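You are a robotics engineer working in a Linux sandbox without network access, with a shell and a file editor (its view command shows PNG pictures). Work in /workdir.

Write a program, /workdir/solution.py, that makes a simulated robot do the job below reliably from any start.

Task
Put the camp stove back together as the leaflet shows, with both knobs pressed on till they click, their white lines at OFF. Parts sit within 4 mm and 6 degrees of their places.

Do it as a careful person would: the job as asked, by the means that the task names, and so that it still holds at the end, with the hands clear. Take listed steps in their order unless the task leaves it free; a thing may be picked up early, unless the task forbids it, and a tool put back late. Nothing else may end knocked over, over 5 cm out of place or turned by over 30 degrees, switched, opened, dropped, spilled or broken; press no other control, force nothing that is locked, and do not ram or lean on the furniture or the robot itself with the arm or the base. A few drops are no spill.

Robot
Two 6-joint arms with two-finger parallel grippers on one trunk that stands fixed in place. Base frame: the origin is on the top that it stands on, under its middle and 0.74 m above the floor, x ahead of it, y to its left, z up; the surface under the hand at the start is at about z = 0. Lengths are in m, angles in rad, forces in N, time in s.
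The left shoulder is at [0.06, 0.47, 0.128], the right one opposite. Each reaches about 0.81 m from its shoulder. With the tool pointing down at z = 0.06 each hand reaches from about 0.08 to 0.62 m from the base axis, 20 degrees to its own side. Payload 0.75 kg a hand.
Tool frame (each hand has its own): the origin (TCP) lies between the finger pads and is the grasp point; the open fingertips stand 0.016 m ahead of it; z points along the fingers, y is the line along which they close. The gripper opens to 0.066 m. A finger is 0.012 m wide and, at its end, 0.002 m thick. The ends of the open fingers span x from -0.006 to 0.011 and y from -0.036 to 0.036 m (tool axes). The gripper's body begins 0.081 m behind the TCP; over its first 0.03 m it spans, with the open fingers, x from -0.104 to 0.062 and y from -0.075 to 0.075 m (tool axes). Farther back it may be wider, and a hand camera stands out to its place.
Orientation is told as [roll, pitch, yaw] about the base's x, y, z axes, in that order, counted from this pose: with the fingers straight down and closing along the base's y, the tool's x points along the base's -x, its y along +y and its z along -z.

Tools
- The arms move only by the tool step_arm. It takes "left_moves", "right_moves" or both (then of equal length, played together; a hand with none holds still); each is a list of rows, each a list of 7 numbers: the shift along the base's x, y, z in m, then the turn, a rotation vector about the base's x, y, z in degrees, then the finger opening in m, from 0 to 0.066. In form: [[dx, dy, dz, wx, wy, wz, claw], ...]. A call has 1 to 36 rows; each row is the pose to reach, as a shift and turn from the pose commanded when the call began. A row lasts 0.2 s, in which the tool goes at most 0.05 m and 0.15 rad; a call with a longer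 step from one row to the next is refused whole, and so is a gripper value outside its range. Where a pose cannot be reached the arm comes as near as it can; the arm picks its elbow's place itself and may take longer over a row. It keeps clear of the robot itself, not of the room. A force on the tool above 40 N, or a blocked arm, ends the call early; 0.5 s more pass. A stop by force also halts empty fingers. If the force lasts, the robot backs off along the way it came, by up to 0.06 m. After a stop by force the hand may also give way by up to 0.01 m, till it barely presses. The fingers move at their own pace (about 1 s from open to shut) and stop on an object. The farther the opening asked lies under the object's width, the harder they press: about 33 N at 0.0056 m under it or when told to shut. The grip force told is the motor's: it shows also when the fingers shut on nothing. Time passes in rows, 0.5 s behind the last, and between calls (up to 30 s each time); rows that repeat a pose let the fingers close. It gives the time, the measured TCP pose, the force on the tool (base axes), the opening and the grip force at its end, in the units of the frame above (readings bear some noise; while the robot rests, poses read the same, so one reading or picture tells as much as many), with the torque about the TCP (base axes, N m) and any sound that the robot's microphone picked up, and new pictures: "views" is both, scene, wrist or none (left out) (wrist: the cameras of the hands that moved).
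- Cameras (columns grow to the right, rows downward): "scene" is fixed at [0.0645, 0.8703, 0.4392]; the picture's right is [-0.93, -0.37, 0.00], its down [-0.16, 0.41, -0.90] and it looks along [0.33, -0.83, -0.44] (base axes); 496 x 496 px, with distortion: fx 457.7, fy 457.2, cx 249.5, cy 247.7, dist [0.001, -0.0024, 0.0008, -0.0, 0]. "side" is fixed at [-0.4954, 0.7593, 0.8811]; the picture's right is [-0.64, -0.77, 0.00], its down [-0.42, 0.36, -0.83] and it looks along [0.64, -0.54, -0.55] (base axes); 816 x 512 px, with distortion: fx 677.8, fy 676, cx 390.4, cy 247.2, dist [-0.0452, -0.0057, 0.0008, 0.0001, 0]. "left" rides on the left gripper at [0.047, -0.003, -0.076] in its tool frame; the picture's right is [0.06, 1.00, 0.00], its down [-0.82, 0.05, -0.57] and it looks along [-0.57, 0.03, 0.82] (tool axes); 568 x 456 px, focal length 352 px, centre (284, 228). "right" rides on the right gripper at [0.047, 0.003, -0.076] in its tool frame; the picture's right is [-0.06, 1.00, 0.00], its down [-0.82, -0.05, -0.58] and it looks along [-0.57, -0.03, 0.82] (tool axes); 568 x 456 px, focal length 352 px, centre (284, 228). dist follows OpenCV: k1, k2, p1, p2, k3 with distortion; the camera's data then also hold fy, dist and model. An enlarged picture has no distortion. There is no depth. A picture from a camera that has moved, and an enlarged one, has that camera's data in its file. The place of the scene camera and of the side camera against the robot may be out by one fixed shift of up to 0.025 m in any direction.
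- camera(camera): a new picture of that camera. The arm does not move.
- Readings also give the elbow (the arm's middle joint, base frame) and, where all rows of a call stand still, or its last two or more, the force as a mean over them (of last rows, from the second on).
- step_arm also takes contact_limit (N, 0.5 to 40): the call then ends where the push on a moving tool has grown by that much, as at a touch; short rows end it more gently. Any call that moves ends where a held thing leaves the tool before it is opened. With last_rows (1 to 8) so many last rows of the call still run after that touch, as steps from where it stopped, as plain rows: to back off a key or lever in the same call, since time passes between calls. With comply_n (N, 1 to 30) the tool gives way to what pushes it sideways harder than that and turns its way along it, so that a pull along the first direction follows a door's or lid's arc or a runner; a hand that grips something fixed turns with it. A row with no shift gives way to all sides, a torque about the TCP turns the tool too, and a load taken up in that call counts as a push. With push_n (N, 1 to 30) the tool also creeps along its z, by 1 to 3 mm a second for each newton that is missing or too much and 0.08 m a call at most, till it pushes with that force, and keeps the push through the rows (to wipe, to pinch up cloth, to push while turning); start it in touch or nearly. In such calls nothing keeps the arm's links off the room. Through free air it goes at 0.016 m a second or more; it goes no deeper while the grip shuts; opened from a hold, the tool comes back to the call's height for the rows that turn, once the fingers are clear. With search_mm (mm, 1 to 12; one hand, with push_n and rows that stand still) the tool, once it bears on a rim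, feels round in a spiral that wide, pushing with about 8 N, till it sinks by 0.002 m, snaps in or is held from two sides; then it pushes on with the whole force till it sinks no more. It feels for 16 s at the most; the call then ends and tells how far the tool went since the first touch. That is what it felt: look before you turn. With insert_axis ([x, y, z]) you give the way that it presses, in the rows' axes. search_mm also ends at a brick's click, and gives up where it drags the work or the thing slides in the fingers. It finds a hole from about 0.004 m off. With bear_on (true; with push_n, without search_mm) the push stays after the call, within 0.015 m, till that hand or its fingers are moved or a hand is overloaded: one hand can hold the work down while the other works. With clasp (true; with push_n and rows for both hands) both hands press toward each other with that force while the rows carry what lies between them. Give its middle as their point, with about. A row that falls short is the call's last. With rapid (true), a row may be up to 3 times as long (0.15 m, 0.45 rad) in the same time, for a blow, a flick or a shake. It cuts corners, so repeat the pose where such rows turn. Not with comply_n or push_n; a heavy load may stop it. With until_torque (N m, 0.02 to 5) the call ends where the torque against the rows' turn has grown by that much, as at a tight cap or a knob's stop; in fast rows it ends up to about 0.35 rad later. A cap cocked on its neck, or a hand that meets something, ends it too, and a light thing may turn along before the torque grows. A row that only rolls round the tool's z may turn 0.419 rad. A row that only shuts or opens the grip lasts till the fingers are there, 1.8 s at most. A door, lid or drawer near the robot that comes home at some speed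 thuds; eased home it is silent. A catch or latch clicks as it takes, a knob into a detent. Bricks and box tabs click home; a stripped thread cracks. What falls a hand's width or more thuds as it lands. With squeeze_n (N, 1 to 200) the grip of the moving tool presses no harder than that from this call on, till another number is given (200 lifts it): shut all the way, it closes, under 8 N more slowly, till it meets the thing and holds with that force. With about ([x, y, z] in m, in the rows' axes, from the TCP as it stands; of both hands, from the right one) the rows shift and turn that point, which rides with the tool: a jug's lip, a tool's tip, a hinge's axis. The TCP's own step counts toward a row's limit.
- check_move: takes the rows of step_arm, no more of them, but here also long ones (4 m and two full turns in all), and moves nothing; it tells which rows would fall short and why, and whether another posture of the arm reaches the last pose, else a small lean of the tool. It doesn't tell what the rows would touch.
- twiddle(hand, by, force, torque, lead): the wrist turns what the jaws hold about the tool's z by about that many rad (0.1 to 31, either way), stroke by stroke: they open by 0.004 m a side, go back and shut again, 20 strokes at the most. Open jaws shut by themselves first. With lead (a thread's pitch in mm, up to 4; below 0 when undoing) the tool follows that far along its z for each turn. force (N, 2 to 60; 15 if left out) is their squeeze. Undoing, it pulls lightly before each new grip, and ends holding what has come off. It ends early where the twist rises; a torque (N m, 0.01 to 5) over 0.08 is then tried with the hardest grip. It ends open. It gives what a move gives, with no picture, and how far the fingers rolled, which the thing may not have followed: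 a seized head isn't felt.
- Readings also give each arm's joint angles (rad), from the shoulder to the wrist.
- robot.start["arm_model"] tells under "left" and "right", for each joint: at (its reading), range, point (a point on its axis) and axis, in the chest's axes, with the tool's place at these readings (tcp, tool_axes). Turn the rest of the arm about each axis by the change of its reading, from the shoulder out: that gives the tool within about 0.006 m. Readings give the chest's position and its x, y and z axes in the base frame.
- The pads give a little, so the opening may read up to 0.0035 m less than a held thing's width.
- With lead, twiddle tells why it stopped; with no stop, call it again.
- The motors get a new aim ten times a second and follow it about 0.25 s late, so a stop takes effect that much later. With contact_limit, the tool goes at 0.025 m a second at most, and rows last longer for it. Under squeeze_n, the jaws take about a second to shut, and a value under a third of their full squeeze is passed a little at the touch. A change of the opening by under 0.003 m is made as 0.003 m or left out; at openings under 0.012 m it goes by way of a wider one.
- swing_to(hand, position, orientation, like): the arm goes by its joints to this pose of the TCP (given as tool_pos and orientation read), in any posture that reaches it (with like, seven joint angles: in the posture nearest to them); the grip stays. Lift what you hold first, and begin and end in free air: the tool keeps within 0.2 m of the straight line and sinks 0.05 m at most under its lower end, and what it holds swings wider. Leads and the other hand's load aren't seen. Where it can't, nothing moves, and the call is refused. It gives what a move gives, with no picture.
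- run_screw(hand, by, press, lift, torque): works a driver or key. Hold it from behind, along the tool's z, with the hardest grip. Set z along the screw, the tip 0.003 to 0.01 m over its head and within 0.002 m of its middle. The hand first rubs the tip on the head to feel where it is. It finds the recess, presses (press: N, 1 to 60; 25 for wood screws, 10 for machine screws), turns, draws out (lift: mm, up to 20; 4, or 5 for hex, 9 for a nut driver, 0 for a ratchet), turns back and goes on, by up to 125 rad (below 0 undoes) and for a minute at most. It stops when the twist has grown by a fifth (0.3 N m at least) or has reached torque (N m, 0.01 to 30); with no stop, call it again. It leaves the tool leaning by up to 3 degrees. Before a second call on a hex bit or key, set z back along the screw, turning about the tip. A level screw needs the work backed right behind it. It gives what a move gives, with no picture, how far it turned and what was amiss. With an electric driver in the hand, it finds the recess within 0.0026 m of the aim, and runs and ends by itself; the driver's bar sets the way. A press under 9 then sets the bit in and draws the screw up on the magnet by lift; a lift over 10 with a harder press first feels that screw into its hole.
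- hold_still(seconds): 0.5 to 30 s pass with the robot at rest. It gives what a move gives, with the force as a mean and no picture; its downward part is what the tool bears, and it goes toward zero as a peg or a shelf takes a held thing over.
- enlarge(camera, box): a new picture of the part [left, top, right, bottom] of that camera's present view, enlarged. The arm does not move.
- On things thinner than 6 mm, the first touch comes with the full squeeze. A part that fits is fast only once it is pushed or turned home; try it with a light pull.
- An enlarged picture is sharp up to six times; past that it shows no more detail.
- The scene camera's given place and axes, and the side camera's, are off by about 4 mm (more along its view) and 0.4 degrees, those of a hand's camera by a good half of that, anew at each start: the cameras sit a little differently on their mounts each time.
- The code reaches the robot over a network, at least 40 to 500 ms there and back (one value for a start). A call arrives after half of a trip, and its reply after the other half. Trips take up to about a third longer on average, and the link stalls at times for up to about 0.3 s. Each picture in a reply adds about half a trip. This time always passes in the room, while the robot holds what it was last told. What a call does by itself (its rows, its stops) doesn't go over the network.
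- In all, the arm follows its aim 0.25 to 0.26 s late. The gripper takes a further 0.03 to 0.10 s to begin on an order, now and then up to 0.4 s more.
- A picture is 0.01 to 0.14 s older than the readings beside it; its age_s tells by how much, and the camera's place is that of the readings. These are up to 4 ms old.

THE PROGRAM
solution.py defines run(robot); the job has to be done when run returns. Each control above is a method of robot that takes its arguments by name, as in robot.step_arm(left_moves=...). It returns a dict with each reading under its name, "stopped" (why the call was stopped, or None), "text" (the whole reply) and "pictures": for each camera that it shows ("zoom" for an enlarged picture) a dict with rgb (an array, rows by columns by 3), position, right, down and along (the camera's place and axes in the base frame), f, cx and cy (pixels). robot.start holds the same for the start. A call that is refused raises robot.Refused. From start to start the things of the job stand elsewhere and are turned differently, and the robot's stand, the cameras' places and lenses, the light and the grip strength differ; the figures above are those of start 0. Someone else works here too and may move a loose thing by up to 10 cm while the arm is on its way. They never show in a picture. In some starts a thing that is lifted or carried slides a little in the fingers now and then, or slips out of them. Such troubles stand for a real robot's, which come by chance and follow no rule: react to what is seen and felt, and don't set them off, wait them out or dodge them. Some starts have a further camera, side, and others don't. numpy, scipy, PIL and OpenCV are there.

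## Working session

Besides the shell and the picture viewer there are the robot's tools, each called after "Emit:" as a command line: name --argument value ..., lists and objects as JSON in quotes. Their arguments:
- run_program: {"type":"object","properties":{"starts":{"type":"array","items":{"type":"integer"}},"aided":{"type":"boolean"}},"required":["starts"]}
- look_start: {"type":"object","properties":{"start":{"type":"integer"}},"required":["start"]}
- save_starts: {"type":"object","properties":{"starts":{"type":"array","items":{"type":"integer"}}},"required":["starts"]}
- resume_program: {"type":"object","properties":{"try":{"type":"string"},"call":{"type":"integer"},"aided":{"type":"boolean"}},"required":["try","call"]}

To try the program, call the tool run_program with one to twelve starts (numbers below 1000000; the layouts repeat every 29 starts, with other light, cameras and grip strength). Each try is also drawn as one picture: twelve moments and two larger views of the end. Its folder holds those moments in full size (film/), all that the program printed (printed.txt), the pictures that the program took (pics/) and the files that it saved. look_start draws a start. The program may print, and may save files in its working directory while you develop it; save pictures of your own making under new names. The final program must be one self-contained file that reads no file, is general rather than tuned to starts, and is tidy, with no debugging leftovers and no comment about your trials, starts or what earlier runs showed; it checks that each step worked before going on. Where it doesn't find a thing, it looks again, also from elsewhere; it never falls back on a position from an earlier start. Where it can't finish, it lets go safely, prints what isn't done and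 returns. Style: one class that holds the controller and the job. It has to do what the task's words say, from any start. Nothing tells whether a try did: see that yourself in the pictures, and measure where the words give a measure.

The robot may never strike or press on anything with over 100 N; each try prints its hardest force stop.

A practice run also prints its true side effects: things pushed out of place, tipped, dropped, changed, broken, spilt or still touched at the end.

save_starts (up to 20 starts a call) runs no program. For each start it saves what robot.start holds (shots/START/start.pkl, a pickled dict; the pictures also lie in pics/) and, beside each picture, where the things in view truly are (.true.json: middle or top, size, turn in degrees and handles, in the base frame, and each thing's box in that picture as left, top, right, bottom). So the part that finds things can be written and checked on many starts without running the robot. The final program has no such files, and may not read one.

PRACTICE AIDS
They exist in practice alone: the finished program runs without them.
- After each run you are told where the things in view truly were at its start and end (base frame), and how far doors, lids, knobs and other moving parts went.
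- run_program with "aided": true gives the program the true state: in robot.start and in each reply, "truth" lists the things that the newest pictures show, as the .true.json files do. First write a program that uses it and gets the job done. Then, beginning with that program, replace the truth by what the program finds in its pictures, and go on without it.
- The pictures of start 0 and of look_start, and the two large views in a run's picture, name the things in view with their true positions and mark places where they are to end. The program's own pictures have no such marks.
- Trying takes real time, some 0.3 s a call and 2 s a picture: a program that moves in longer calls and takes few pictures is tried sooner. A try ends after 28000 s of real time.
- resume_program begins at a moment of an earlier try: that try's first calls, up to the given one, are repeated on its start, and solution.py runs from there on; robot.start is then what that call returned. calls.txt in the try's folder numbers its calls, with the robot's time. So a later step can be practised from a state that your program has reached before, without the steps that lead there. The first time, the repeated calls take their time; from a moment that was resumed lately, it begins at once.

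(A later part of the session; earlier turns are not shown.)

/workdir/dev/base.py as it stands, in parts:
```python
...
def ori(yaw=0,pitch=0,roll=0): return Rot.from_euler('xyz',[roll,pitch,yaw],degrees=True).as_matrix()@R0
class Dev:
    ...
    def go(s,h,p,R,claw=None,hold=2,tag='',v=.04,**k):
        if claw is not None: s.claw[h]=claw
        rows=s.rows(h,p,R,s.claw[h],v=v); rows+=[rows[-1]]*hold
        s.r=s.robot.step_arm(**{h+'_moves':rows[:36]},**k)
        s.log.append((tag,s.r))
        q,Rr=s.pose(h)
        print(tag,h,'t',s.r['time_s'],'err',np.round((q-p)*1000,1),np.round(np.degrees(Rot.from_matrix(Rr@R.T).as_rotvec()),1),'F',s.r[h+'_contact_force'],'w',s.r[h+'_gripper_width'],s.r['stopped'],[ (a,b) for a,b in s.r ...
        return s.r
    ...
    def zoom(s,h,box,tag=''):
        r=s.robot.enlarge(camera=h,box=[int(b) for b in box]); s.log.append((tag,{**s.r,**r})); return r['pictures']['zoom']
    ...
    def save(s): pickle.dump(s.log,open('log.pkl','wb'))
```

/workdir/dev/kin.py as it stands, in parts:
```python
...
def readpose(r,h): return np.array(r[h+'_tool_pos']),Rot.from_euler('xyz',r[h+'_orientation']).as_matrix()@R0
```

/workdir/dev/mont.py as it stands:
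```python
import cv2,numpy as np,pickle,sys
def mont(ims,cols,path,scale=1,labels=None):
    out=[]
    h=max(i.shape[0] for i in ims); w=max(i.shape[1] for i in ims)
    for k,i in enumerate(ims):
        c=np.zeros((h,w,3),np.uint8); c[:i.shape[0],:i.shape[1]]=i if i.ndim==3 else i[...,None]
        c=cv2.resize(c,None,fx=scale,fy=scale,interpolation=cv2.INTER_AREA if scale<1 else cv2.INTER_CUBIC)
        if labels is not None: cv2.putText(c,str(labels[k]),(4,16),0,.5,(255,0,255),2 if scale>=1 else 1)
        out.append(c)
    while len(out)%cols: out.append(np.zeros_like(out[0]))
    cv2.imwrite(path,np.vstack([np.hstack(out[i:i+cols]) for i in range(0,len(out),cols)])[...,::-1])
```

```bash
cd /workdir; cat > dev/vis.py <<'E'
import numpy as np, cv2
from types import SimpleNamespace as Rec
from scipy.spatial.transform import Rotation

MM = 0.001
inv = np.linalg.inv
norm = np.linalg.norm


def pose(rot=None, pos=(0, 0, 0)):
    T = np.eye(4)
    if rot is not None:
        T[:3, :3] = rot
    T[:3, 3] = pos
    return T


def turn(vec):
    return cv2.Rodrigues(np.asarray(vec, float))[0]


def turn_vector(rot):
    return Rotation.from_matrix(rot).as_rotvec()


def apply(T, points):
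    return np.asarray(points) @ T[:3, :3].T + T[:3, 3]


def unit(v):
    return v / np.maximum(norm(v, axis=-1, keepdims=True), 1e-12)


def lathe(profile, at=(0, 0), cue=None, inner=True):
    """A solid of revolution about z from its (radius, height) outline in mm."""
    return Rec(profile=np.array(profile, float) * MM, at=np.array([*at, 0.0]) * MM, cue=cue, inner=inner)


def block(lo, hi, cue=None, inner=True):
    return Rec(profile=None, lo=np.minimum(lo, hi) * MM, hi=np.maximum(lo, hi) * MM, cue=cue, inner=inner)


def first_hit(shape, eye, rays):
    """How far along each unit ray from eye the shape begins (inf where it is missed)."""
    near = np.full(len(rays), np.inf)
    rays = np.where(abs(rays) < 1e-9, 1e-9, rays)
    for s in shape:
        if s.profile is None:
            a, b = (s.lo - eye) / rays, (s.hi - eye) / rays
            enter, leave = np.minimum(a, b).max(1), np.maximum(a, b).min(1)
            near = np.where((enter < leave) & (enter > 0), np.minimum(near, enter), near)
            continue
        o = eye - s.at
        r, z = s.profile.T
        mid = np.array([0, 0, (z.min() + z.max()) / 2]) - o
        k = np.flatnonzero(mid @ mid - (rays @ mid) ** 2 < r.max() ** 2 + np.ptp(z) ** 2 / 4)
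        if not len(k):
            continue
        d = rays[k]
        t0, t1 = (z[:-1] - o[2]) / d[:, 2:], np.diff(z) / d[:, 2:]
        dd, od = (d[:, :2] ** 2).sum(1)[:, None], (d[:, :2] @ o[:2])[:, None]
        qa = dd * t1 ** 2 - np.diff(r) ** 2
        qb = t1 * (od + t0 * dd) - r[:-1] * np.diff(r)
        qc = o[:2] @ o[:2] + 2 * t0 * od + t0 ** 2 * dd - r[:-1] ** 2
        with np.errstate(invalid='ignore', divide='ignore'):
            root = np.sqrt(qb ** 2 - qa * qc)
            for u in ((-qb - root) / qa, (-qb + root) / qa):
                t = t0 + u * t1
                near[k] = np.minimum(near[k], np.where((u >= 0) & (u <= 1) & (t > 0), t, np.inf).min(1))
    return near


def segment(a, b, step):
    n = max(1, int(norm(b - a) / step))
    return a + (np.arange(n)[:, None] + 0.5) / n * (b - a), np.tile(unit(b - a), (n, 1))


def solid_edges(s, eye, step):
    """Points and tangents on all edges of one solid, and on its outline as seen from eye."""
    out = []
    if s.profile is None:
        for i in range(3):
            j, k = (i + 1) % 3, (i + 2) % 3
            for u in (s.lo[j], s.hi[j]):
                for v in (s.lo[k], s.hi[k]):
                    a, b = s.lo.copy(), s.hi.copy()
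                    a[j] = b[j] = u
                    a[k] = b[k] = v
                    out.append(segment(a, b, step))
    else:
        o = eye - s.at
        for r, z in np.unique(s.profile[s.profile[:, 0] > 0], axis=0):
            a = np.linspace(0, 2 * np.pi, max(16, int(2 * np.pi * r / step)), endpoint=False)
            out.append((s.at + np.c_[r * np.cos(a), r * np.sin(a), z + 0 * a], np.c_[-np.sin(a), np.cos(a), 0 * a]))
        for (r0, z0), (r1, z1) in zip(s.profile[:-1], s.profile[1:]):
            if abs(z1 - z0) < 2 * MM:
                continue
            c = (r0 + (r1 - r0) * (o[2] - z0) / (z1 - z0)) / max(norm(o[:2]), 1e-9)
            for a in np.arctan2(o[1], o[0]) + np.arccos(c) * np.array([-1, 1]) if abs(c) < 1 else ():
                way = np.array([np.cos(a), np.sin(a), 0])
                out.append(segment(s.at + r0 * way + [0, 0, z0], s.at + r1 * way + [0, 0, z1], step))
    return np.vstack([p for p, _ in out]), np.vstack([t for _, t in out])


def visible_edges(shape, eye, step):
    """The edge points of a shape that show from eye: points, outward normals, cues, whether on an outline, solid."""
    parts = [(i, *solid_edges(s, eye, step)) for i, s in enumerate(shape) if s.cue]
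    P, tangent = np.vstack([p for _, p, _ in parts]), np.vstack([t for _, _, t in parts])
    owner = np.concatenate([np.full(len(p), i) for i, p, _ in parts])
    across = unit(np.cross(P - eye, tangent))
    far = norm(P - eye, axis=1)
    a = first_hit(shape, eye, unit(P + 0.05 * MM * across - eye)) - far
    b = first_hit(shape, eye, unit(P - 0.05 * MM * across - eye)) - far
    outline = np.maximum(a, b) > 1.5 * MM
    shown = (abs(np.minimum(a, b)) < 1.2 * MM) & (outline | np.array([s.inner for s in shape])[owner])
    across *= np.where(a > b, 1, -1)[:, None]
    return P[shown], across[shown], outline[shown], owner[shown]


def project(pic, points):
    """Pixels of points given in the camera's frame."""
    return points[:, :2] / np.maximum(points[:, 2:], 1e-3) * pic.f + pic.centre


def cue_value(cue, rgb):
    r, g, b = rgb[..., 0], rgb[..., 1], rgb[..., 2]
    if cue == 'dark':
        return -(r + g + b) / 3
    if cue == 'brass':
        return 0.6 * (r + g) - 1.2 * b
    if cue == 'red':
        return r - (g + b) / 2
    if cue == 'green':
        return 0.6 * g - 1.4 * r
    return (r + g + b) / 3


def edge_responses(pic, shape, T, reach, step):
    """Contrast across each visible edge point of a shape at camera-frame pose T, within reach pixels of it."""
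    P, across, outline, owner = visible_edges(shape, inv(T)[:3, 3], step)
    Q = apply(T, P)
    uv = project(pic, Q)
    free = pic.free(Q, uv)
    P, Q, uv, across, outline, owner = (x[free] for x in (P, Q, uv, across, outline, owner))
    if not len(P):
        return None
    ray = unit(Q)
    along = unit(project(pic, Q + 1e-4 * np.cross(ray, across @ T[:3, :3].T)) - uv)
    n = np.c_[along[:, 1], -along[:, 0]]
    n *= np.sign(((project(pic, Q + 1e-4 * across @ T[:3, :3].T) - uv) * n).sum(1))[:, None]
    s = np.arange(-reach - 1.5, reach + 1.6, 0.5)
    grid = uv[:, None] + s[:, None] * n[:, None]
    strip = sum(cv2.remap(pic.smooth, (grid + k * along[:, None]).astype(np.float32), None, cv2.INTER_LINEAR,
                          borderMode=cv2.BORDER_REPLICATE) for k in (-1, 0, 1)) / 3
    fall = strip[:, :-4] - strip[:, 4:]
    strength = norm(fall, axis=2) / np.sqrt(3)
    cues = np.array([s.cue or '' for s in shape])[owner]
    for cue in set(cues) - {'any'}:
        k = outline & (cues == cue)
        strength[k] = cue_value(cue, fall[k])
    strength /= strip.mean((1, 2))[:, None] + 15
    return Rec(P=P, uv=uv, n=n, offsets=s[2:-2], strength=strength, outline=outline, owner=owner)


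def match_edges(pic, shape, T, reach, step):
    """For each visible edge point, the best edge in the picture near it, with a weight."""
    e = edge_responses(pic, shape, T, reach, step)
    if e is None:
        return None
    a, b, c = e.strength[:, :-2], e.strength[:, 1:-1], e.strength[:, 2:]
    s = e.offsets[1:-1]
    merit = np.where((b >= a) & (b > c) & (b > 0), np.sqrt(abs(b)) * np.exp(-0.5 * (s / reach) ** 2), 0)
    i, rows = merit.argmax(1), np.arange(len(b))
    a, b, c = a[rows, i], b[rows, i], c[rows, i]
    e.shift = s[i] + 0.25 * (a - c) / np.minimum(a - 2 * b + c, -1e-6)
    e.weight = np.clip((b - 0.02) / 0.12, 0, 1) * (merit[rows, i] > 0)
    e.shift[e.weight == 0] = 0
    e.target = e.uv + e.shift[:, None] * e.n
    return e


def nudge(T, x):
    """T moved by x: a turn about its own origin, then a shift, both in its own axes."""
    return T @ pose(turn(x[:3]), x[3:])


def gap(A, B):
    """The x for which nudge(A, x) is B."""
    D = inv(A) @ B
    return np.r_[turn_vector(D[:3, :3]), D[:3, 3]]


def fit_shape(views, shape, T, spread, reaches=(10, 6, 3, 2), pivot=np.eye(4), prior=None, step=1.5 * MM):
    """Refines the pose T of a shape on the edges in views, a list of (picture, camera pose).

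    spread holds how far T is trusted: three turns and three shifts about pivot, given in the shape's frame."""
    prior = (T if prior is None else prior) @ pivot
    F, back = T @ pivot, inv(pivot)
    for reach in reaches:
        found = [(pic, inv(cam), match_edges(pic, shape, inv(cam) @ F @ back, reach, step)) for pic, cam in views]
        found = [f for f in found if f[2] is not None]
        if not found:
            return Rec(T=T, support=0.0, count=0, sigma=np.array(spread), owners=np.zeros(len(shape)), cov=np.diag(np.square(spread)))
        for scale in (reach / 2, reach / 3, max(reach / 5, 0.5)):
            H = np.diag(1 / np.square(spread))
            g = -H @ gap(prior, F)
            for pic, world, e in found:
                C, P = world @ F, apply(back, e.P)
                Q = apply(C, P)
                e.error = ((e.target - project(pic, Q)) * e.n).sum(1)
                pull = np.c_[e.n, -(e.n * Q[:, :2]).sum(1) / Q[:, 2]] * (pic.f / Q[:, 2:]) @ C[:3, :3]
                J = np.c_[np.cross(P, pull), pull]
                w = e.weight / (1 + (e.error / scale) ** 2) ** 2
                H, g = H + J.T @ (J * w[:, None]), g + J.T @ (w * e.error)
            F = nudge(F, np.linalg.solve(H, g))
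    good = np.concatenate([e.weight * (abs(e.error) < 1.0) for _, _, e in found])
    owner = np.concatenate([e.owner for _, _, e in found])
    outline = np.concatenate([e.outline for _, _, e in found])
    cov = inv(H)
    return Rec(T=F @ back, support=good[outline].sum() / max(outline.sum(), 1), count=good.sum(), cov=cov, sigma=np.sqrt(np.diag(cov)),
               owners=np.bincount(owner, good, len(shape)), edges=found)
E
cat > dev/dv.py <<'E'
import sys,pickle; sys.path.insert(0,'/workdir/dev')
from vis import *; from mont import mont; from kin import Arm,readpose,J as JI
np.set_printoptions(suppress=True,linewidth=200,precision=2)
def camT(c):
    R=np.stack([c['right'],c['down'],c['along']],1); u,_,v=np.linalg.svd(R); return pose(u@v,c['position'])
FM={'right':[[(0,195),(162,146),(174,183),(85,456),(0,456)],[(568,180),(404,130),(396,170),(520,456),(568,456)]],'left':[[(0,186),(170,142),(176,183),(72,456),(0,456)],[(568,225),(388,155),(378,192),(480,456),(568,456)]]}
def mkpic(c,h,mask=True):
    m=np.zeros((456,568),np.uint8)
    if mask: cv2.fillPoly(m,[np.array(p) for p in FM[h]],1); m=cv2.dilate(m,np.ones((15,15)))
    def free(Q,uv):
        u=np.clip((Q[:,:2]/np.maximum(Q[:,2:],1e-3)*352.3+[284,228]),0,[567,455]).astype(int)
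        return (m[u[:,1],u[:,0]]==0)&(uv>3).all(1)&(uv<[564,452]).all(1)&(Q[:,2]>.02)
    return Rec(rgb=c['rgb'],smooth=cv2.GaussianBlur(c['rgb'].astype(np.float32),(0,0),.7),f=c['f'],centre=np.array([c['cx']-.5,c['cy']-.5]),free=free,read=camT(c))
def overlay(pic,fit,im=None,sc=1,k=0):
    if im is None: im=cv2.resize(pic.rgb,None,fx=sc,fy=sc,interpolation=cv2.INTER_CUBIC)
    for p,w,e in getattr(fit,'edges',[]):
        if p is not pic: continue
        for uv,wt,er in zip(project(p,apply(w@fit.T,e.P)),e.weight,e.error):
            u,v=((uv+.5)*sc-.5).round().astype(int)
            if 0<=u<im.shape[1] and 0<=v<im.shape[0]: cv2.circle(im,(u,v),0 if sc<2 else 1,(0,255,0) if wt>.3 and abs(er)<1 else (255,0,255),-1)
    return im
BX,BY,KX=25,98,-98
STOVE=[lathe([(5.2,0),(5.2,4),(6.8,5.7),(8.4,5.7),(8.4,0)],(BX+i*66,s*BY+j*66),'dark',False) for s in(1,-1) for i in(-1,1) for j in(-1,1)]
STOVE+=[lathe([(0,22),(4.8,22),(6,19),(6,10)],(BX,s*BY),'brass',False) for s in(1,-1)]
STOVE+=[lathe([(0,12),(3.2,12),(4,10.5),(4,0)],(KX,s*BY),'brass',False) for s in(1,-1)]
STOVE+=[lathe([(6,10),(14.5,10),(16,6),(16,0)],(BX,s*BY),'any',False) for s in(1,-1)]
def blobs(pic):
    g=cv2.GaussianBlur(pic.rgb.max(2),(0,0),1).astype(np.float32)
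    bg=cv2.morphologyEx(g,cv2.MORPH_CLOSE,np.ones((31,31)))
    n,lab,st,ce=cv2.connectedComponentsWithStats((g<.55*bg).astype(np.uint8))
    return np.array([(s[0]+s[2]/2,s[1]+s[3]/2) for s in st[1:] if 40<s[4]<3000 and .5<s[2]/s[3]<2])
E
cat > /tmp/tr.py <<'E'
import sys; sys.path.insert(0,'/workdir/dev')
from dv import *
import time
S=pose(None,[.374,-.039,.06])
for run,init in(('006_start0',{'right':[-.8,-2.4,-4.4],'left':[.1,.5,-2.5]}),('006_start1',None)):
    L=pickle.load(open(f'runs/{run}/log.pkl','rb')); out=[];ims=[]
    corr={}
    for t,r in L:
        if t!='rand': continue
        h=r['hand']; pic=mkpic(r['pictures'][h],h); tool=pose(*readpose(r,h)[::-1]); ct=inv(tool)@pic.read
        def fit(x,reaches): 
            tt=pose(turn(x[:3])@tool[:3,:3],tool[:3,3]+x[3:])
            return fit_shape([(pic,np.eye(4))],STOVE,inv(tt@ct)@S,[.05]*3+[.01]*3,reaches,pivot=inv(S)@tt)
        t0=time.time()
        f=fit(corr[h],(12,8,5,3,2)) if h in corr else None
        if f is None or f.support<.7:
            rng=np.random.default_rng(0)
            for k in range(150):
                g=fit(np.r_[rng.normal(0,.04,3),rng.normal(0,.004,3)],(14,10,6,3,2))
                if f is None or g.count*g.support>f.count*f.support: f=g
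                if f.support>.8 and f.count>100: break
        tt=S@inv(f.T)@inv(ct); x=np.r_[turn_vector(tt[:3,:3]@tool[:3,:3].T),tt[:3,3]-tool[:3,3]]; corr[h]=x
        print(h[0],np.degrees(x[:3]),x[3:]*1000,'sup %.2f n %d'%(f.support,f.count),np.degrees(f.sigma[:3]),f.sigma[3:]*1000,'%.2fs'%(time.time()-t0))
        out.append((h,r,tool,tt,f.cov,ct,f.support)); ims.append(overlay(pic,f))
    pickle.dump((L[0][1],[(h,{k:v for k,v in r.items() if k!='pictures'},*x) for h,r,*x in out]),open(f'/tmp/{run}.pkl','wb'))
    mont(ims[::9],3,f'/tmp/{run}.png')
E
python3 /tmp/tr.py > /tmp/tr.txt; sed -n '1,12p;31,38p;51,62p;81,88p' /tmp/tr.txt
```

```text
r [-0.05 -2.13 -3.97] [ 2.25  1.48 -1.3 ] sup 0.81 n 347 [0.1  0.06 0.04] [0.13 0.25 0.23] 3.02s
r [-1.26 -2.43 -4.13] [ 1.79 -2.84 -3.28] sup 0.88 n 232 [0.32 0.15 0.11] [0.27 0.75 0.33] 0.04s
r [ 0.38 -2.25 -3.79] [2.62 0.77 1.04] sup 0.78 n 257 [0.11 0.13 0.08] [0.26 0.4  0.65] 6.13s
r [-0.9  -1.51 -4.28] [ 3.11 -0.73 -2.17] sup 0.82 n 322 [0.11 0.12 0.07] [0.3  0.45 0.53] 0.04s
r [-0.36 -1.32 -4.16] [ 1.99 -0.36 -1.39] sup 0.89 n 377 [0.09 0.1  0.03] [0.22 0.25 0.14] 0.04s
r [-1.73 -1.69 -4.25] [ 2.18 -0.43 -2.88] sup 0.81 n 365 [0.09 0.1  0.05] [0.22 0.29 0.44] 0.04s
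r [-0.81 -1.85 -4.06] [ 2.7  -1.2  -2.32] sup 0.77 n 247 [0.13 0.12 0.09] [0.34 0.51 0.59] 0.04s
r [-1.18 -1.79 -4.42] [ 2.79 -0.67 -2.32] sup 0.86 n 305 [0.12 0.14 0.07] [0.32 0.43 0.54] 0.04s
r [-0.15 -1.58 -4.25] [ 2.4   1.03 -1.26] sup 0.81 n 355 [0.12 0.08 0.06] [0.23 0.44 0.37] 0.04s
r [-1.26 -2.9  -4.33] [ 2.98  0.07 -2.9 ] sup 0.84 n 440 [0.08 0.1  0.07] [0.23 0.43 0.52] 0.04s
r [-1.14 -2.95 -4.29] [ 3.07  0.07 -1.96] sup 0.81 n 367 [0.08 0.11 0.06] [0.24 0.34 0.54] 0.04s
r [ 0.11 -2.   -4.29] [ 2.67  1.6  -0.82] sup 0.82 n 408 [0.1  0.08 0.05] [0.23 0.4  0.36] 0.04s
l [ 0.64  0.25 -2.24] [-8.22  1.93  2.74] sup 0.76 n 210 [0.24 0.15 0.07] [0.24 0.48 0.38] 6.04s
l [-0.3   0.76 -2.49] [-5.32  2.34  5.15] sup 0.92 n 284 [0.15 0.23 0.07] [0.44 0.43 0.67] 0.04s
l [ 0.03  0.72 -2.15] [-7.18  3.64  5.95] sup 0.73 n 266 [0.1  0.1  0.06] [0.23 0.25 0.44] 6.26s
l [-0.28  0.71 -2.59] [-4.68  3.82  4.56] sup 0.74 n 319 [0.1  0.11 0.09] [0.3  0.49 0.58] 0.04s
l [-0.46  0.99 -2.37] [-3.85  3.59  6.48] sup 0.87 n 294 [0.15 0.16 0.06] [0.22 0.36 0.62] 0.04s
l [ 0.2   0.99 -2.2 ] [-8.04  1.23  7.67] sup 0.78 n 194 [0.15 0.22 0.12] [0.6  0.58 1.37] 0.04s
l [ 0.77  0.74 -2.22] [-8.39  1.44  4.31] sup 0.78 n 306 [0.12 0.12 0.08] [0.33 0.5  0.7 ] 0.04s
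l [ 0.43  0.22 -2.12] [-7.58  2.86  4.49] sup 0.71 n 260 [0.1  0.13 0.1 ] [0.4  0.47 0.76] 0.04s
r [ 4.09  2.77 -4.21] [-8.81  4.06  0.55] sup 0.80 n 314 [0.09 0.06 0.04] [0.14 0.21 0.25] 0.08s
r [ 4.32  2.01 -4.05] [-8.19  4.4   1.05] sup 0.86 n 280 [0.14 0.1  0.08] [0.21 0.41 0.3 ] 0.04s
r [ 4.05  3.16 -3.89] [-10.52   2.95  -0.55] sup 0.76 n 263 [0.1  0.12 0.08] [0.26 0.39 0.57] 0.04s
r [ 4.16  2.84 -3.97] [-9.88  5.01  1.93] sup 0.82 n 350 [0.1  0.11 0.08] [0.29 0.48 0.5 ] 0.04s
r [ 4.69  2.46 -3.91] [-7.14  3.16  1.72] sup 0.89 n 374 [0.11 0.09 0.04] [0.21 0.3  0.16] 0.04s
r [ 4.13  2.16 -4.2 ] [-7.42  5.72  2.35] sup 0.80 n 375 [0.11 0.1  0.06] [0.31 0.4  0.51] 0.04s
r [ 3.85  3.06 -4.33] [-10.71   4.98   1.92] sup 0.73 n 246 [0.11 0.11 0.09] [0.32 0.5  0.55] 0.04s
r [ 4.32  2.34 -3.75] [-8.53  4.85  1.17] sup 0.84 n 305 [0.11 0.14 0.07] [0.34 0.45 0.53] 0.04s
r [ 3.91  3.31 -3.99] [-9.66  4.38  2.24] sup 0.82 n 371 [0.09 0.1  0.07] [0.29 0.46 0.59] 0.04s
r [ 3.88  2.38 -3.8 ] [-10.57   5.55  -0.44] sup 0.80 n 368 [0.1  0.11 0.09] [0.29 0.56 0.63] 0.04s
r [ 4.01  2.34 -3.82] [-10.64   4.97  -1.13] sup 0.81 n 440 [0.07 0.08 0.06] [0.21 0.35 0.42] 0.04s
r [ 3.98  3.14 -3.69] [-10.13   4.55   0.49] sup 0.82 n 442 [0.09 0.08 0.06] [0.22 0.42 0.35] 0.04s
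l [ 1.54 -1.64 -0.94] [-0.91  2.16 -2.55] sup 0.79 n 202 [0.2  0.13 0.07] [0.23 0.46 0.31] 6.07s
l [ 1.97 -1.47 -0.29] [-1.29  2.4  -3.35] sup 0.92 n 314 [0.14 0.15 0.06] [0.31 0.4  0.34] 0.04s
l [ 1.64 -1.63 -1.13] [ 0.47  3.2  -2.96] sup 0.75 n 232 [0.1  0.11 0.06] [0.24 0.23 0.53] 0.04s
l [ 1.53 -1.81 -0.76] [ 0.23  3.39 -3.54] sup 0.78 n 351 [0.08 0.1  0.08] [0.25 0.41 0.48] 0.04s
l [ 2.1  -1.14 -0.7 ] [-0.19  3.18 -3.12] sup 0.88 n 293 [0.13 0.14 0.05] [0.2  0.31 0.5 ] 0.04s
l [ 1.64 -1.54 -0.77] [-0.22  2.73 -2.13] sup 0.79 n 183 [0.16 0.2  0.11] [0.55 0.54 1.25] 0.04s
l [ 1.39 -1.93 -0.5 ] [ 0.03  1.54 -1.39] sup 0.80 n 313 [0.11 0.11 0.07] [0.3  0.46 0.6 ] 0.04s
l [ 1.54 -1.7  -1.05] [-0.52  2.55 -3.65] sup 0.75 n 266 [0.1  0.1  0.07] [0.29 0.35 0.5 ] 0.04s
```

```bash
cd /workdir; cat > /tmp/em.py <<'E'
import sys; sys.path.insert(0,'/workdir/dev')
from dv import *
from scipy.optimize import least_squares
for run in('006_start0','006_start1'):
  st,D=pickle.load(open(f'/tmp/{run}.pkl','rb'))
  for h in('right','left'):
    A=Arm(st,h); d=[x for x in D if x[0]==h]
    Q=np.array([A.ik(x[2][:3,3],x[2][:3,:3],np.array(x[1][h+'_joint angles'])[JI]) for x in d])
    sg=np.sign(np.diff(Q,axis=0,prepend=Q[:1]))
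    def grav(q):
        p,R,Jm,ax,pt=A.fk(q,True)
        ms=[(1,(pt[1]+pt[2])/2,.8),(2,(pt[2]+pt[3])/2,.8),(3,(pt[3]+pt[4])/2,.3),(4,(pt[4]+pt[5])/2,.3),(5,p-R[:,2]*.1-R[:,0]*.02,.7)]
        return np.array([sum(np.cross(c-pt[j],[0,0,-9.81*m])@ax[j] for k,c,m in ms if k>=j) for j in range(6)])
    G=np.array([grav(q) for q in Q])
    for mode in('off','off+grav','off+grav+back','off+grav+gsign','all'):
        def res(x,v=False):
            r=[];E=[]
            for k,xx in enumerate(d):
                q=Q[k]+x[:6]+('grav' in mode or mode=='all')*x[12:18]*G[k]+('back' in mode or mode=='all')*x[18:24]*sg[k]+('gsign' in mode or mode=='all')*x[27:33]*np.tanh(G[k]/.05)
                p,R=A.fk(q); T=nudge(pose(R,p+x[24:27]),x[6:12])
                e=gap(xx[3],T); C=xx[4]+np.diag([.001]*3+[.0002]*3)**2
                r.append(np.linalg.solve(np.linalg.cholesky(C),e)); E.append(np.r_[np.degrees(T[:3,:3]@e[:3]),T[:3,:3]@e[3:]*1000])
            if v: return np.array(E)
            return np.r_[np.concatenate(r),x[:6]/.05,x[6:9]/.005,x[9:12]/.002,x[12:18]/.03,x[18:24]/.01,x[24:27]/.003,x[27:33]/.01]
        s=least_squares(res,np.zeros(33),x_scale=.01); x=s.x
        print(run,h,mode,'chi %.2f'%np.sqrt(np.mean(s.fun**2)),'rms',res(x,True).std(0))
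        if mode in('off+grav','all'): print('     off',np.degrees(x[:6]),'cam',np.degrees(x[6:9]),x[9:12]*1000,'base',x[24:27]*1000,'\n     grav',x[12:18]*1000,'back',x[18:24]*1000,'gs',x[27:33]*1000)
E
python3 /tmp/em.py
```

```text
006_start0 right off chi 0.56 rms [0.11 0.1  0.06 0.18 0.33 0.43]
006_start0 right off+grav chi 0.55 rms [0.11 0.1  0.06 0.18 0.32 0.43]
     off [ 0.69 -0.06 -0.25 -2.31 -0.37  5.17] cam [-0.06 -0.27  0.05] [-2.51 -0.1   0.7 ] base [-2.99  0.63 -0.74] 
     grav [ 0.    0.07  1.45  1.24 -2.39  0.56] back [-0.  0. -0.  0.  0.  0.] gs [0. 0. 0. 0. 0. 0.]
006_start0 right off+grav+back chi 0.54 rms [0.11 0.1  0.06 0.17 0.32 0.43]
006_start0 right off+grav+gsign chi 0.55 rms [0.11 0.1  0.06 0.18 0.32 0.43]
006_start0 right all chi 0.54 rms [0.11 0.1  0.06 0.17 0.32 0.43]
     off [ 0.7  -0.15 -0.37 -2.31 -0.38  5.18] cam [-0.04 -0.27  0.05] [-2.54 -0.11  0.7 ] base [-2.85  0.7  -0.77] 
     grav [ 0.    0.2   2.1   1.31 -3.16 -0.29] back [ 0.12 -0.07  0.06  0.25  0.05 -0.1 ] gs [-0.   -0.1  -0.26  0.15  0.02 -0.28]
006_start0 left off chi 0.91 rms [0.11 0.18 0.12 0.52 0.5  0.95]
006_start0 left off+grav chi 0.90 rms [0.11 0.18 0.12 0.52 0.5  0.95]
     off [-0.17  0.45 -0.58  0.51  0.25 -2.54] cam [ 0.04 -0.18  0.03] [ 4.14  1.41 -6.47] base [-2.54  0.58  0.44] 
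     grav [  0.    -0.07   1.6    1.49  -1.4  -10.92] back [-0. -0.  0.  0.  0.  0.] gs [0. 0. 0. 0. 0. 0.]
006_start0 left off+grav+back chi 0.89 rms [0.11 0.18 0.12 0.51 0.5  0.95]
006_start0 left off+grav+gsign chi 0.90 rms [0.11 0.18 0.12 0.52 0.49 0.95]
006_start0 left all chi 0.89 rms [0.11 0.18 0.12 0.5  0.5  0.94]
     off [-0.16  0.47 -0.9   0.53  0.26 -2.52] cam [ 0.03 -0.18  0.03] [ 4.19  1.44 -6.42] base [-2.51  0.72  0.6 ] 
     grav [ 0.   -0.08  2.87  1.38 -1.32 -0.64] back [ 0.08  0.21  0.28 -0.17  0.02  0.37] gs [-0.    0.33 -0.63 -0.26 -0.3  -1.07]
006_start1 right off chi 0.69 rms [0.06 0.14 0.04 0.26 0.21 0.51]
006_start1 right off+grav chi 0.66 rms [0.07 0.13 0.04 0.25 0.23 0.5 ]
     off [-1.38 -0.55 -0.53  4.27 -2.08  1.91] cam [-0.05  0.23  0.02] [-0.55 -1.56  0.7 ] base [-9.48 -2.36 -1.34] 
     grav [ -0.     0.33   2.91  -3.73  -5.85 -13.02] back [ 0. -0.  0.  0. -0.  0.] gs [0. 0. 0. 0. 0. 0.]
006_start1 right off+grav+back chi 0.66 rms [0.06 0.13 0.04 0.25 0.23 0.49]
006_start1 right off+grav+gsign chi 0.66 rms [0.07 0.13 0.04 0.25 0.23 0.5 ]
006_start1 right all chi 0.65 rms [0.07 0.13 0.04 0.25 0.23 0.49]
     off [-1.39 -0.51 -0.46  4.29 -2.12  1.89] cam [-0.03  0.22  0.02] [-0.56 -1.58  0.72] base [-9.48 -2.36 -1.05] 
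     grav [ 0.    0.3   2.91 -2.18 -3.3  -0.72] back [ 0.02  0.03  0.02  0.16  0.18 -0.07] gs [ 0.   -0.36 -0.32 -0.13 -0.49 -1.3 ]
006_start1 left off chi 0.65 rms [0.09 0.14 0.09 0.3  0.34 0.61]
006_start1 left off+grav chi 0.63 rms [0.09 0.14 0.09 0.3  0.32 0.61]
     off [ 0.68  0.52  0.35 -2.09  0.18  0.15] cam [-0.29  0.03 -0.  ] [1.19 1.84 0.99] base [-1.39 -0.66  0.74] 
     grav [  0.    -0.34  -1.24   0.22   0.13 -11.23] back [-0. -0.  0.  0.  0.  0.] gs [0. 0. 0. 0. 0. 0.]
006_start1 left off+grav+back chi 0.62 rms [0.09 0.14 0.08 0.29 0.31 0.6 ]
006_start1 left off+grav+gsign chi 0.63 rms [0.09 0.14 0.09 0.29 0.32 0.61]
006_start1 left all chi 0.62 rms [0.09 0.14 0.08 0.28 0.31 0.6 ]
     off [ 0.68  0.51 -0.14 -2.07  0.16  0.16] cam [-0.3   0.03 -0.  ] [1.23 1.88 0.98] base [-1.44 -0.47  0.98] 
     grav [-0.   -0.24  0.55 -0.88  0.58  0.  ] back [-0.05  0.01  0.21 -0.33  0.06  0.25] gs [-0.    0.36 -0.09 -0.2  -0.44 -0.85]
```

```bash
cd /workdir; cat dev/base.py > solution.py; cat >> solution.py <<'E'
def run(robot):
    d=Dev(robot)
    d.go('left',[.33,.3,.26],ori())
    d.go('right',[.12,-.15,.2],ori(70))
    for w in(.066,.05,.035,.02,.008,0):
        p,R=d.pose('right'); d.r=robot.step_arm(right_moves=[[0,0,0,0,0,0,w]]*3,views='wrist'); d.log.append(('fing',d.r)); print(w,d.r['right_gripper_width'],d.r['time_s'],d.r['right_gripper_force'])
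        if w in(.066,0): d.zoom('right',[142,100,426,328],'fingz')
    d.go('right',[.2,-.0,.2],ori(0),claw=.03)
    d.go('left',[.2,.22,.2],ori(-90,0)@Rot.from_euler('y',35,degrees=True).as_matrix(),views='wrist',tag='other')
    d.zoom('left',[142,50,426,278],'other')
    d.go('right',[.2,-.0,.2],ori(90),claw=.03); d.zoom('left',[142,50,426,278],'other'); d.pic('left','other')
    d.go('left',[.33,.3,.22],ori())
    d.go('right',[.3,-.35,.24],ori(),claw=.066)
    tilt=lambda yaw,a: ori(yaw)@Rot.from_euler('y',-a,degrees=True).as_matrix()
    d.go('left',[.3,.41,.14],tilt(0,30))
    for p,R in [([.3,.41,.085],tilt(0,30)),([.38,.41,.085],tilt(0,30)),([.48,.42,.085],tilt(0,25)),([.48,.42,.17],tilt(-30,10)),([.36,.3,.17],tilt(0,25))]:
        d.go('left',p,R,views='wrist',tag='parts'); d.zoom('left',[142,30,426,258],'parts')
    d.save()
E
python3 -c "
import numpy as np
from scipy.spatial.transform import Rotation as Rot
R0=np.diag([-1.,1,-1])
print((R0@Rot.from_euler('y',35,degrees=True).as_matrix())[:,2],(R0@Rot.from_euler('y',-30,degrees=True).as_matrix())[:,2])"
sed -i "s/Rot.from_euler('y',35,/Rot.from_euler('y',-40,/" solution.py
```

```text
[-0.57357644  0.         -0.81915204] [ 0.5        0.        -0.8660254]
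```

Emit:
run_program --starts '[0]'

```text
start 0: the program ran to its end; ended at 42 s after 29 calls; force stops 0; side effects: none; picture: runs/007_start0/film.png
truly, at the start (base frame, m): steel drip ring middle [0.281, 0.28, 0.017], turned 89.0 degrees; grey burner base middle [0.216, 0.382, 0.015], turned -101.0 degrees; brass flame ring middle [0.344, 0.409, 0.019], turned -91.0 degrees; black burner disc middle [0.424, 0.407, 0.018], turned -91.0 degrees; black pan support middle [0.476, 0.276, 0.042], turned -91.0 degrees; green wind shield middle [0.589, 0.314, 0.056], turned -1.0 degrees; steel drip ring middle [0.326, -0.354, 0.017], turned -93.0 degrees; grey burner base middle [0.104, -0.302, 0.01], turned -42.0 degrees; brass flame ring middle [0.229, -0.516, 0.013], turned 29.0 degrees; black burner disc middle [0.433, -0.495, 0.018], turned -93.0 degrees; black pan support middle [0.496, -0.368, 0.042], turned -93.0 degrees; green wind shield middle [0.605, -0.414, 0.056], turned -3.0 degrees; red gas knob middle [0.542, 0.409, 0.021], turned -177.0 degrees; red gas knob middle [0.532, -0.529, 0.021], turned -106.0 degrees; green camp stove middle [0.374, -0.039, 0.048], turned -90.0 degrees; left stove parts board middle [0.417, 0.317, 0.017], turned -91.0 degrees
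truly, at the end (base frame, m): steel drip ring middle [0.281, 0.28, 0.017], turned 89.0 degrees; grey burner base middle [0.216, 0.382, 0.015], turned -101.0 degrees; brass flame ring middle [0.344, 0.409, 0.019], turned -91.0 degrees; black burner disc middle [0.424, 0.407, 0.018], turned -91.0 degrees; black pan support middle [0.476, 0.276, 0.042], turned -91.0 degrees; green wind shield middle [0.589, 0.314, 0.056], turned -1.0 degrees; steel drip ring middle [0.326, -0.354, 0.017], turned -93.0 degrees; grey burner base middle [0.104, -0.302, 0.01], turned -42.0 degrees; brass flame ring middle [0.229, -0.516, 0.013], turned 29.0 degrees; black burner disc middle [0.433, -0.495, 0.018], turned -93.0 degrees; black pan support middle [0.496, -0.368, 0.042], turned -93.0 degrees; green wind shield middle [0.605, -0.414, 0.056], turned -3.0 degrees; red gas knob middle [0.542, 0.409, 0.021], turned -177.0 degrees; red gas knob middle [0.532, -0.529, 0.021], turned -106.0 degrees; left stove parts board middle [0.417, 0.317, 0.017], turned -91.0 degrees; right stove parts board middle [0.433, -0.405, 0.017], turned -93.0 degrees
 left t 1.4 err [ 2.3 -5.3 -2.1] [ 0.2  0.3 -0.2] F [8.1, -5.0, 3.2] w 0.0661 None []
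 right t 4.0 err [14.5  3.9  2.1] [-0.9  1.1 -4.4] F [2.6, 9.3, 3.3] w 0.0661 None [('right hand out of reach, approached as far as the arm can', "row 10 (row 10: the arm would meet the robot's body; short by 0.014 m and 0.07 rad)")]
0.066 0.0661 5.2 0.1
0.05 0.05 6.9 0.1
0.035 0.0349 8.3 0.0
0.02 0.02 9.8 0.1
0.008 0.0079 11.2 0.0
0 0.0 12.6 25.6
 right t 15.6 err [-5.3 -1.3  3.7] [-0.3 -1.6  0.6] F [-3.3, -13.3, -6.1] w 0.0301 None []
other left t 19.2 err [0.  5.3 4. ] [-0.2  1.5 -0.4] F [4.9, -3.3, 3.8] w 0.0661 None []
 right t 23.0 err [2.5 0.6 0.1] [-0.4  0.7 -0.6] F [-1.4, -2.7, 1.1] w 0.0301 None []
 left t 26.8 err [-5.1 -1.2 -0.2] [ 0.8 -0.5 -1.2] F [-6.4, 3.5, -4.2] w 0.0661 None []
 right t 30.2 err [ 0.1  4.7 -3.2] [-0.5  0.3  0.9] F [6.5, 4.3, 2.2] w 0.0661 None []
 left t 32.0 err [ 1.1 -0.8  1.9] [-0.3  0.6  0.3] F [4.8, -3.4, 2.6] w 0.0661 None []
parts left t 33.4 err [0.  0.4 3.8] [-0.3 -0.7  0.3] F [0.9, 1.0, 4.2] w 0.0661 None []
parts left t 35.1 err [-2.6  0.  -4.3] [ 0.3  0.4 -0.3] F [-6.2, 1.0, -1.4] w 0.0661 None []
parts left t 36.9 err [-0.3  1.6 -2.4] [-0.2  0.   0. ] F [-8.2, 1.0, -1.0] w 0.0661 None []
parts left t 39.3 err [ 2.7 -1.1  1.5] [-0.1  0.1  0.2] F [-8.7, 0.4, -3.9] w 0.0661 None []
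parts left t 41.5 err [ 3.9 -2.8 -2. ] [ 0.8  0.2 -0. ] F [6.8, -3.9, 0.9] w 0.0661 None []
```

```bash
cd /workdir; cat > /tmp/v.py <<'E'
import sys; sys.path.insert(0,'/workdir/dev')
from mont import *
L=pickle.load(open('runs/007_start0/log.pkl','rb'))
P=[(i,t,k,p) for i,(t,r) in enumerate(L) for k,p in r.get('pictures',{}).items() if i>0]
g=lambda im:(255*(im/255.)**.6).astype(np.uint8)
z=[x for x in P if x[1] in('fing','fingz','other')]
mont([g(x[3]['rgb']) for x in z],4,'/tmp/a.png',.8,[x[0] for x in z])
z=[x for x in P if x[1]=='parts' and x[2]=='zoom']
mont([x[3]['rgb'] for x in z],3,'/tmp/b.png',1,[x[0] for x in z])
E
python3 /tmp/v.py
```

```text
(no output)
```

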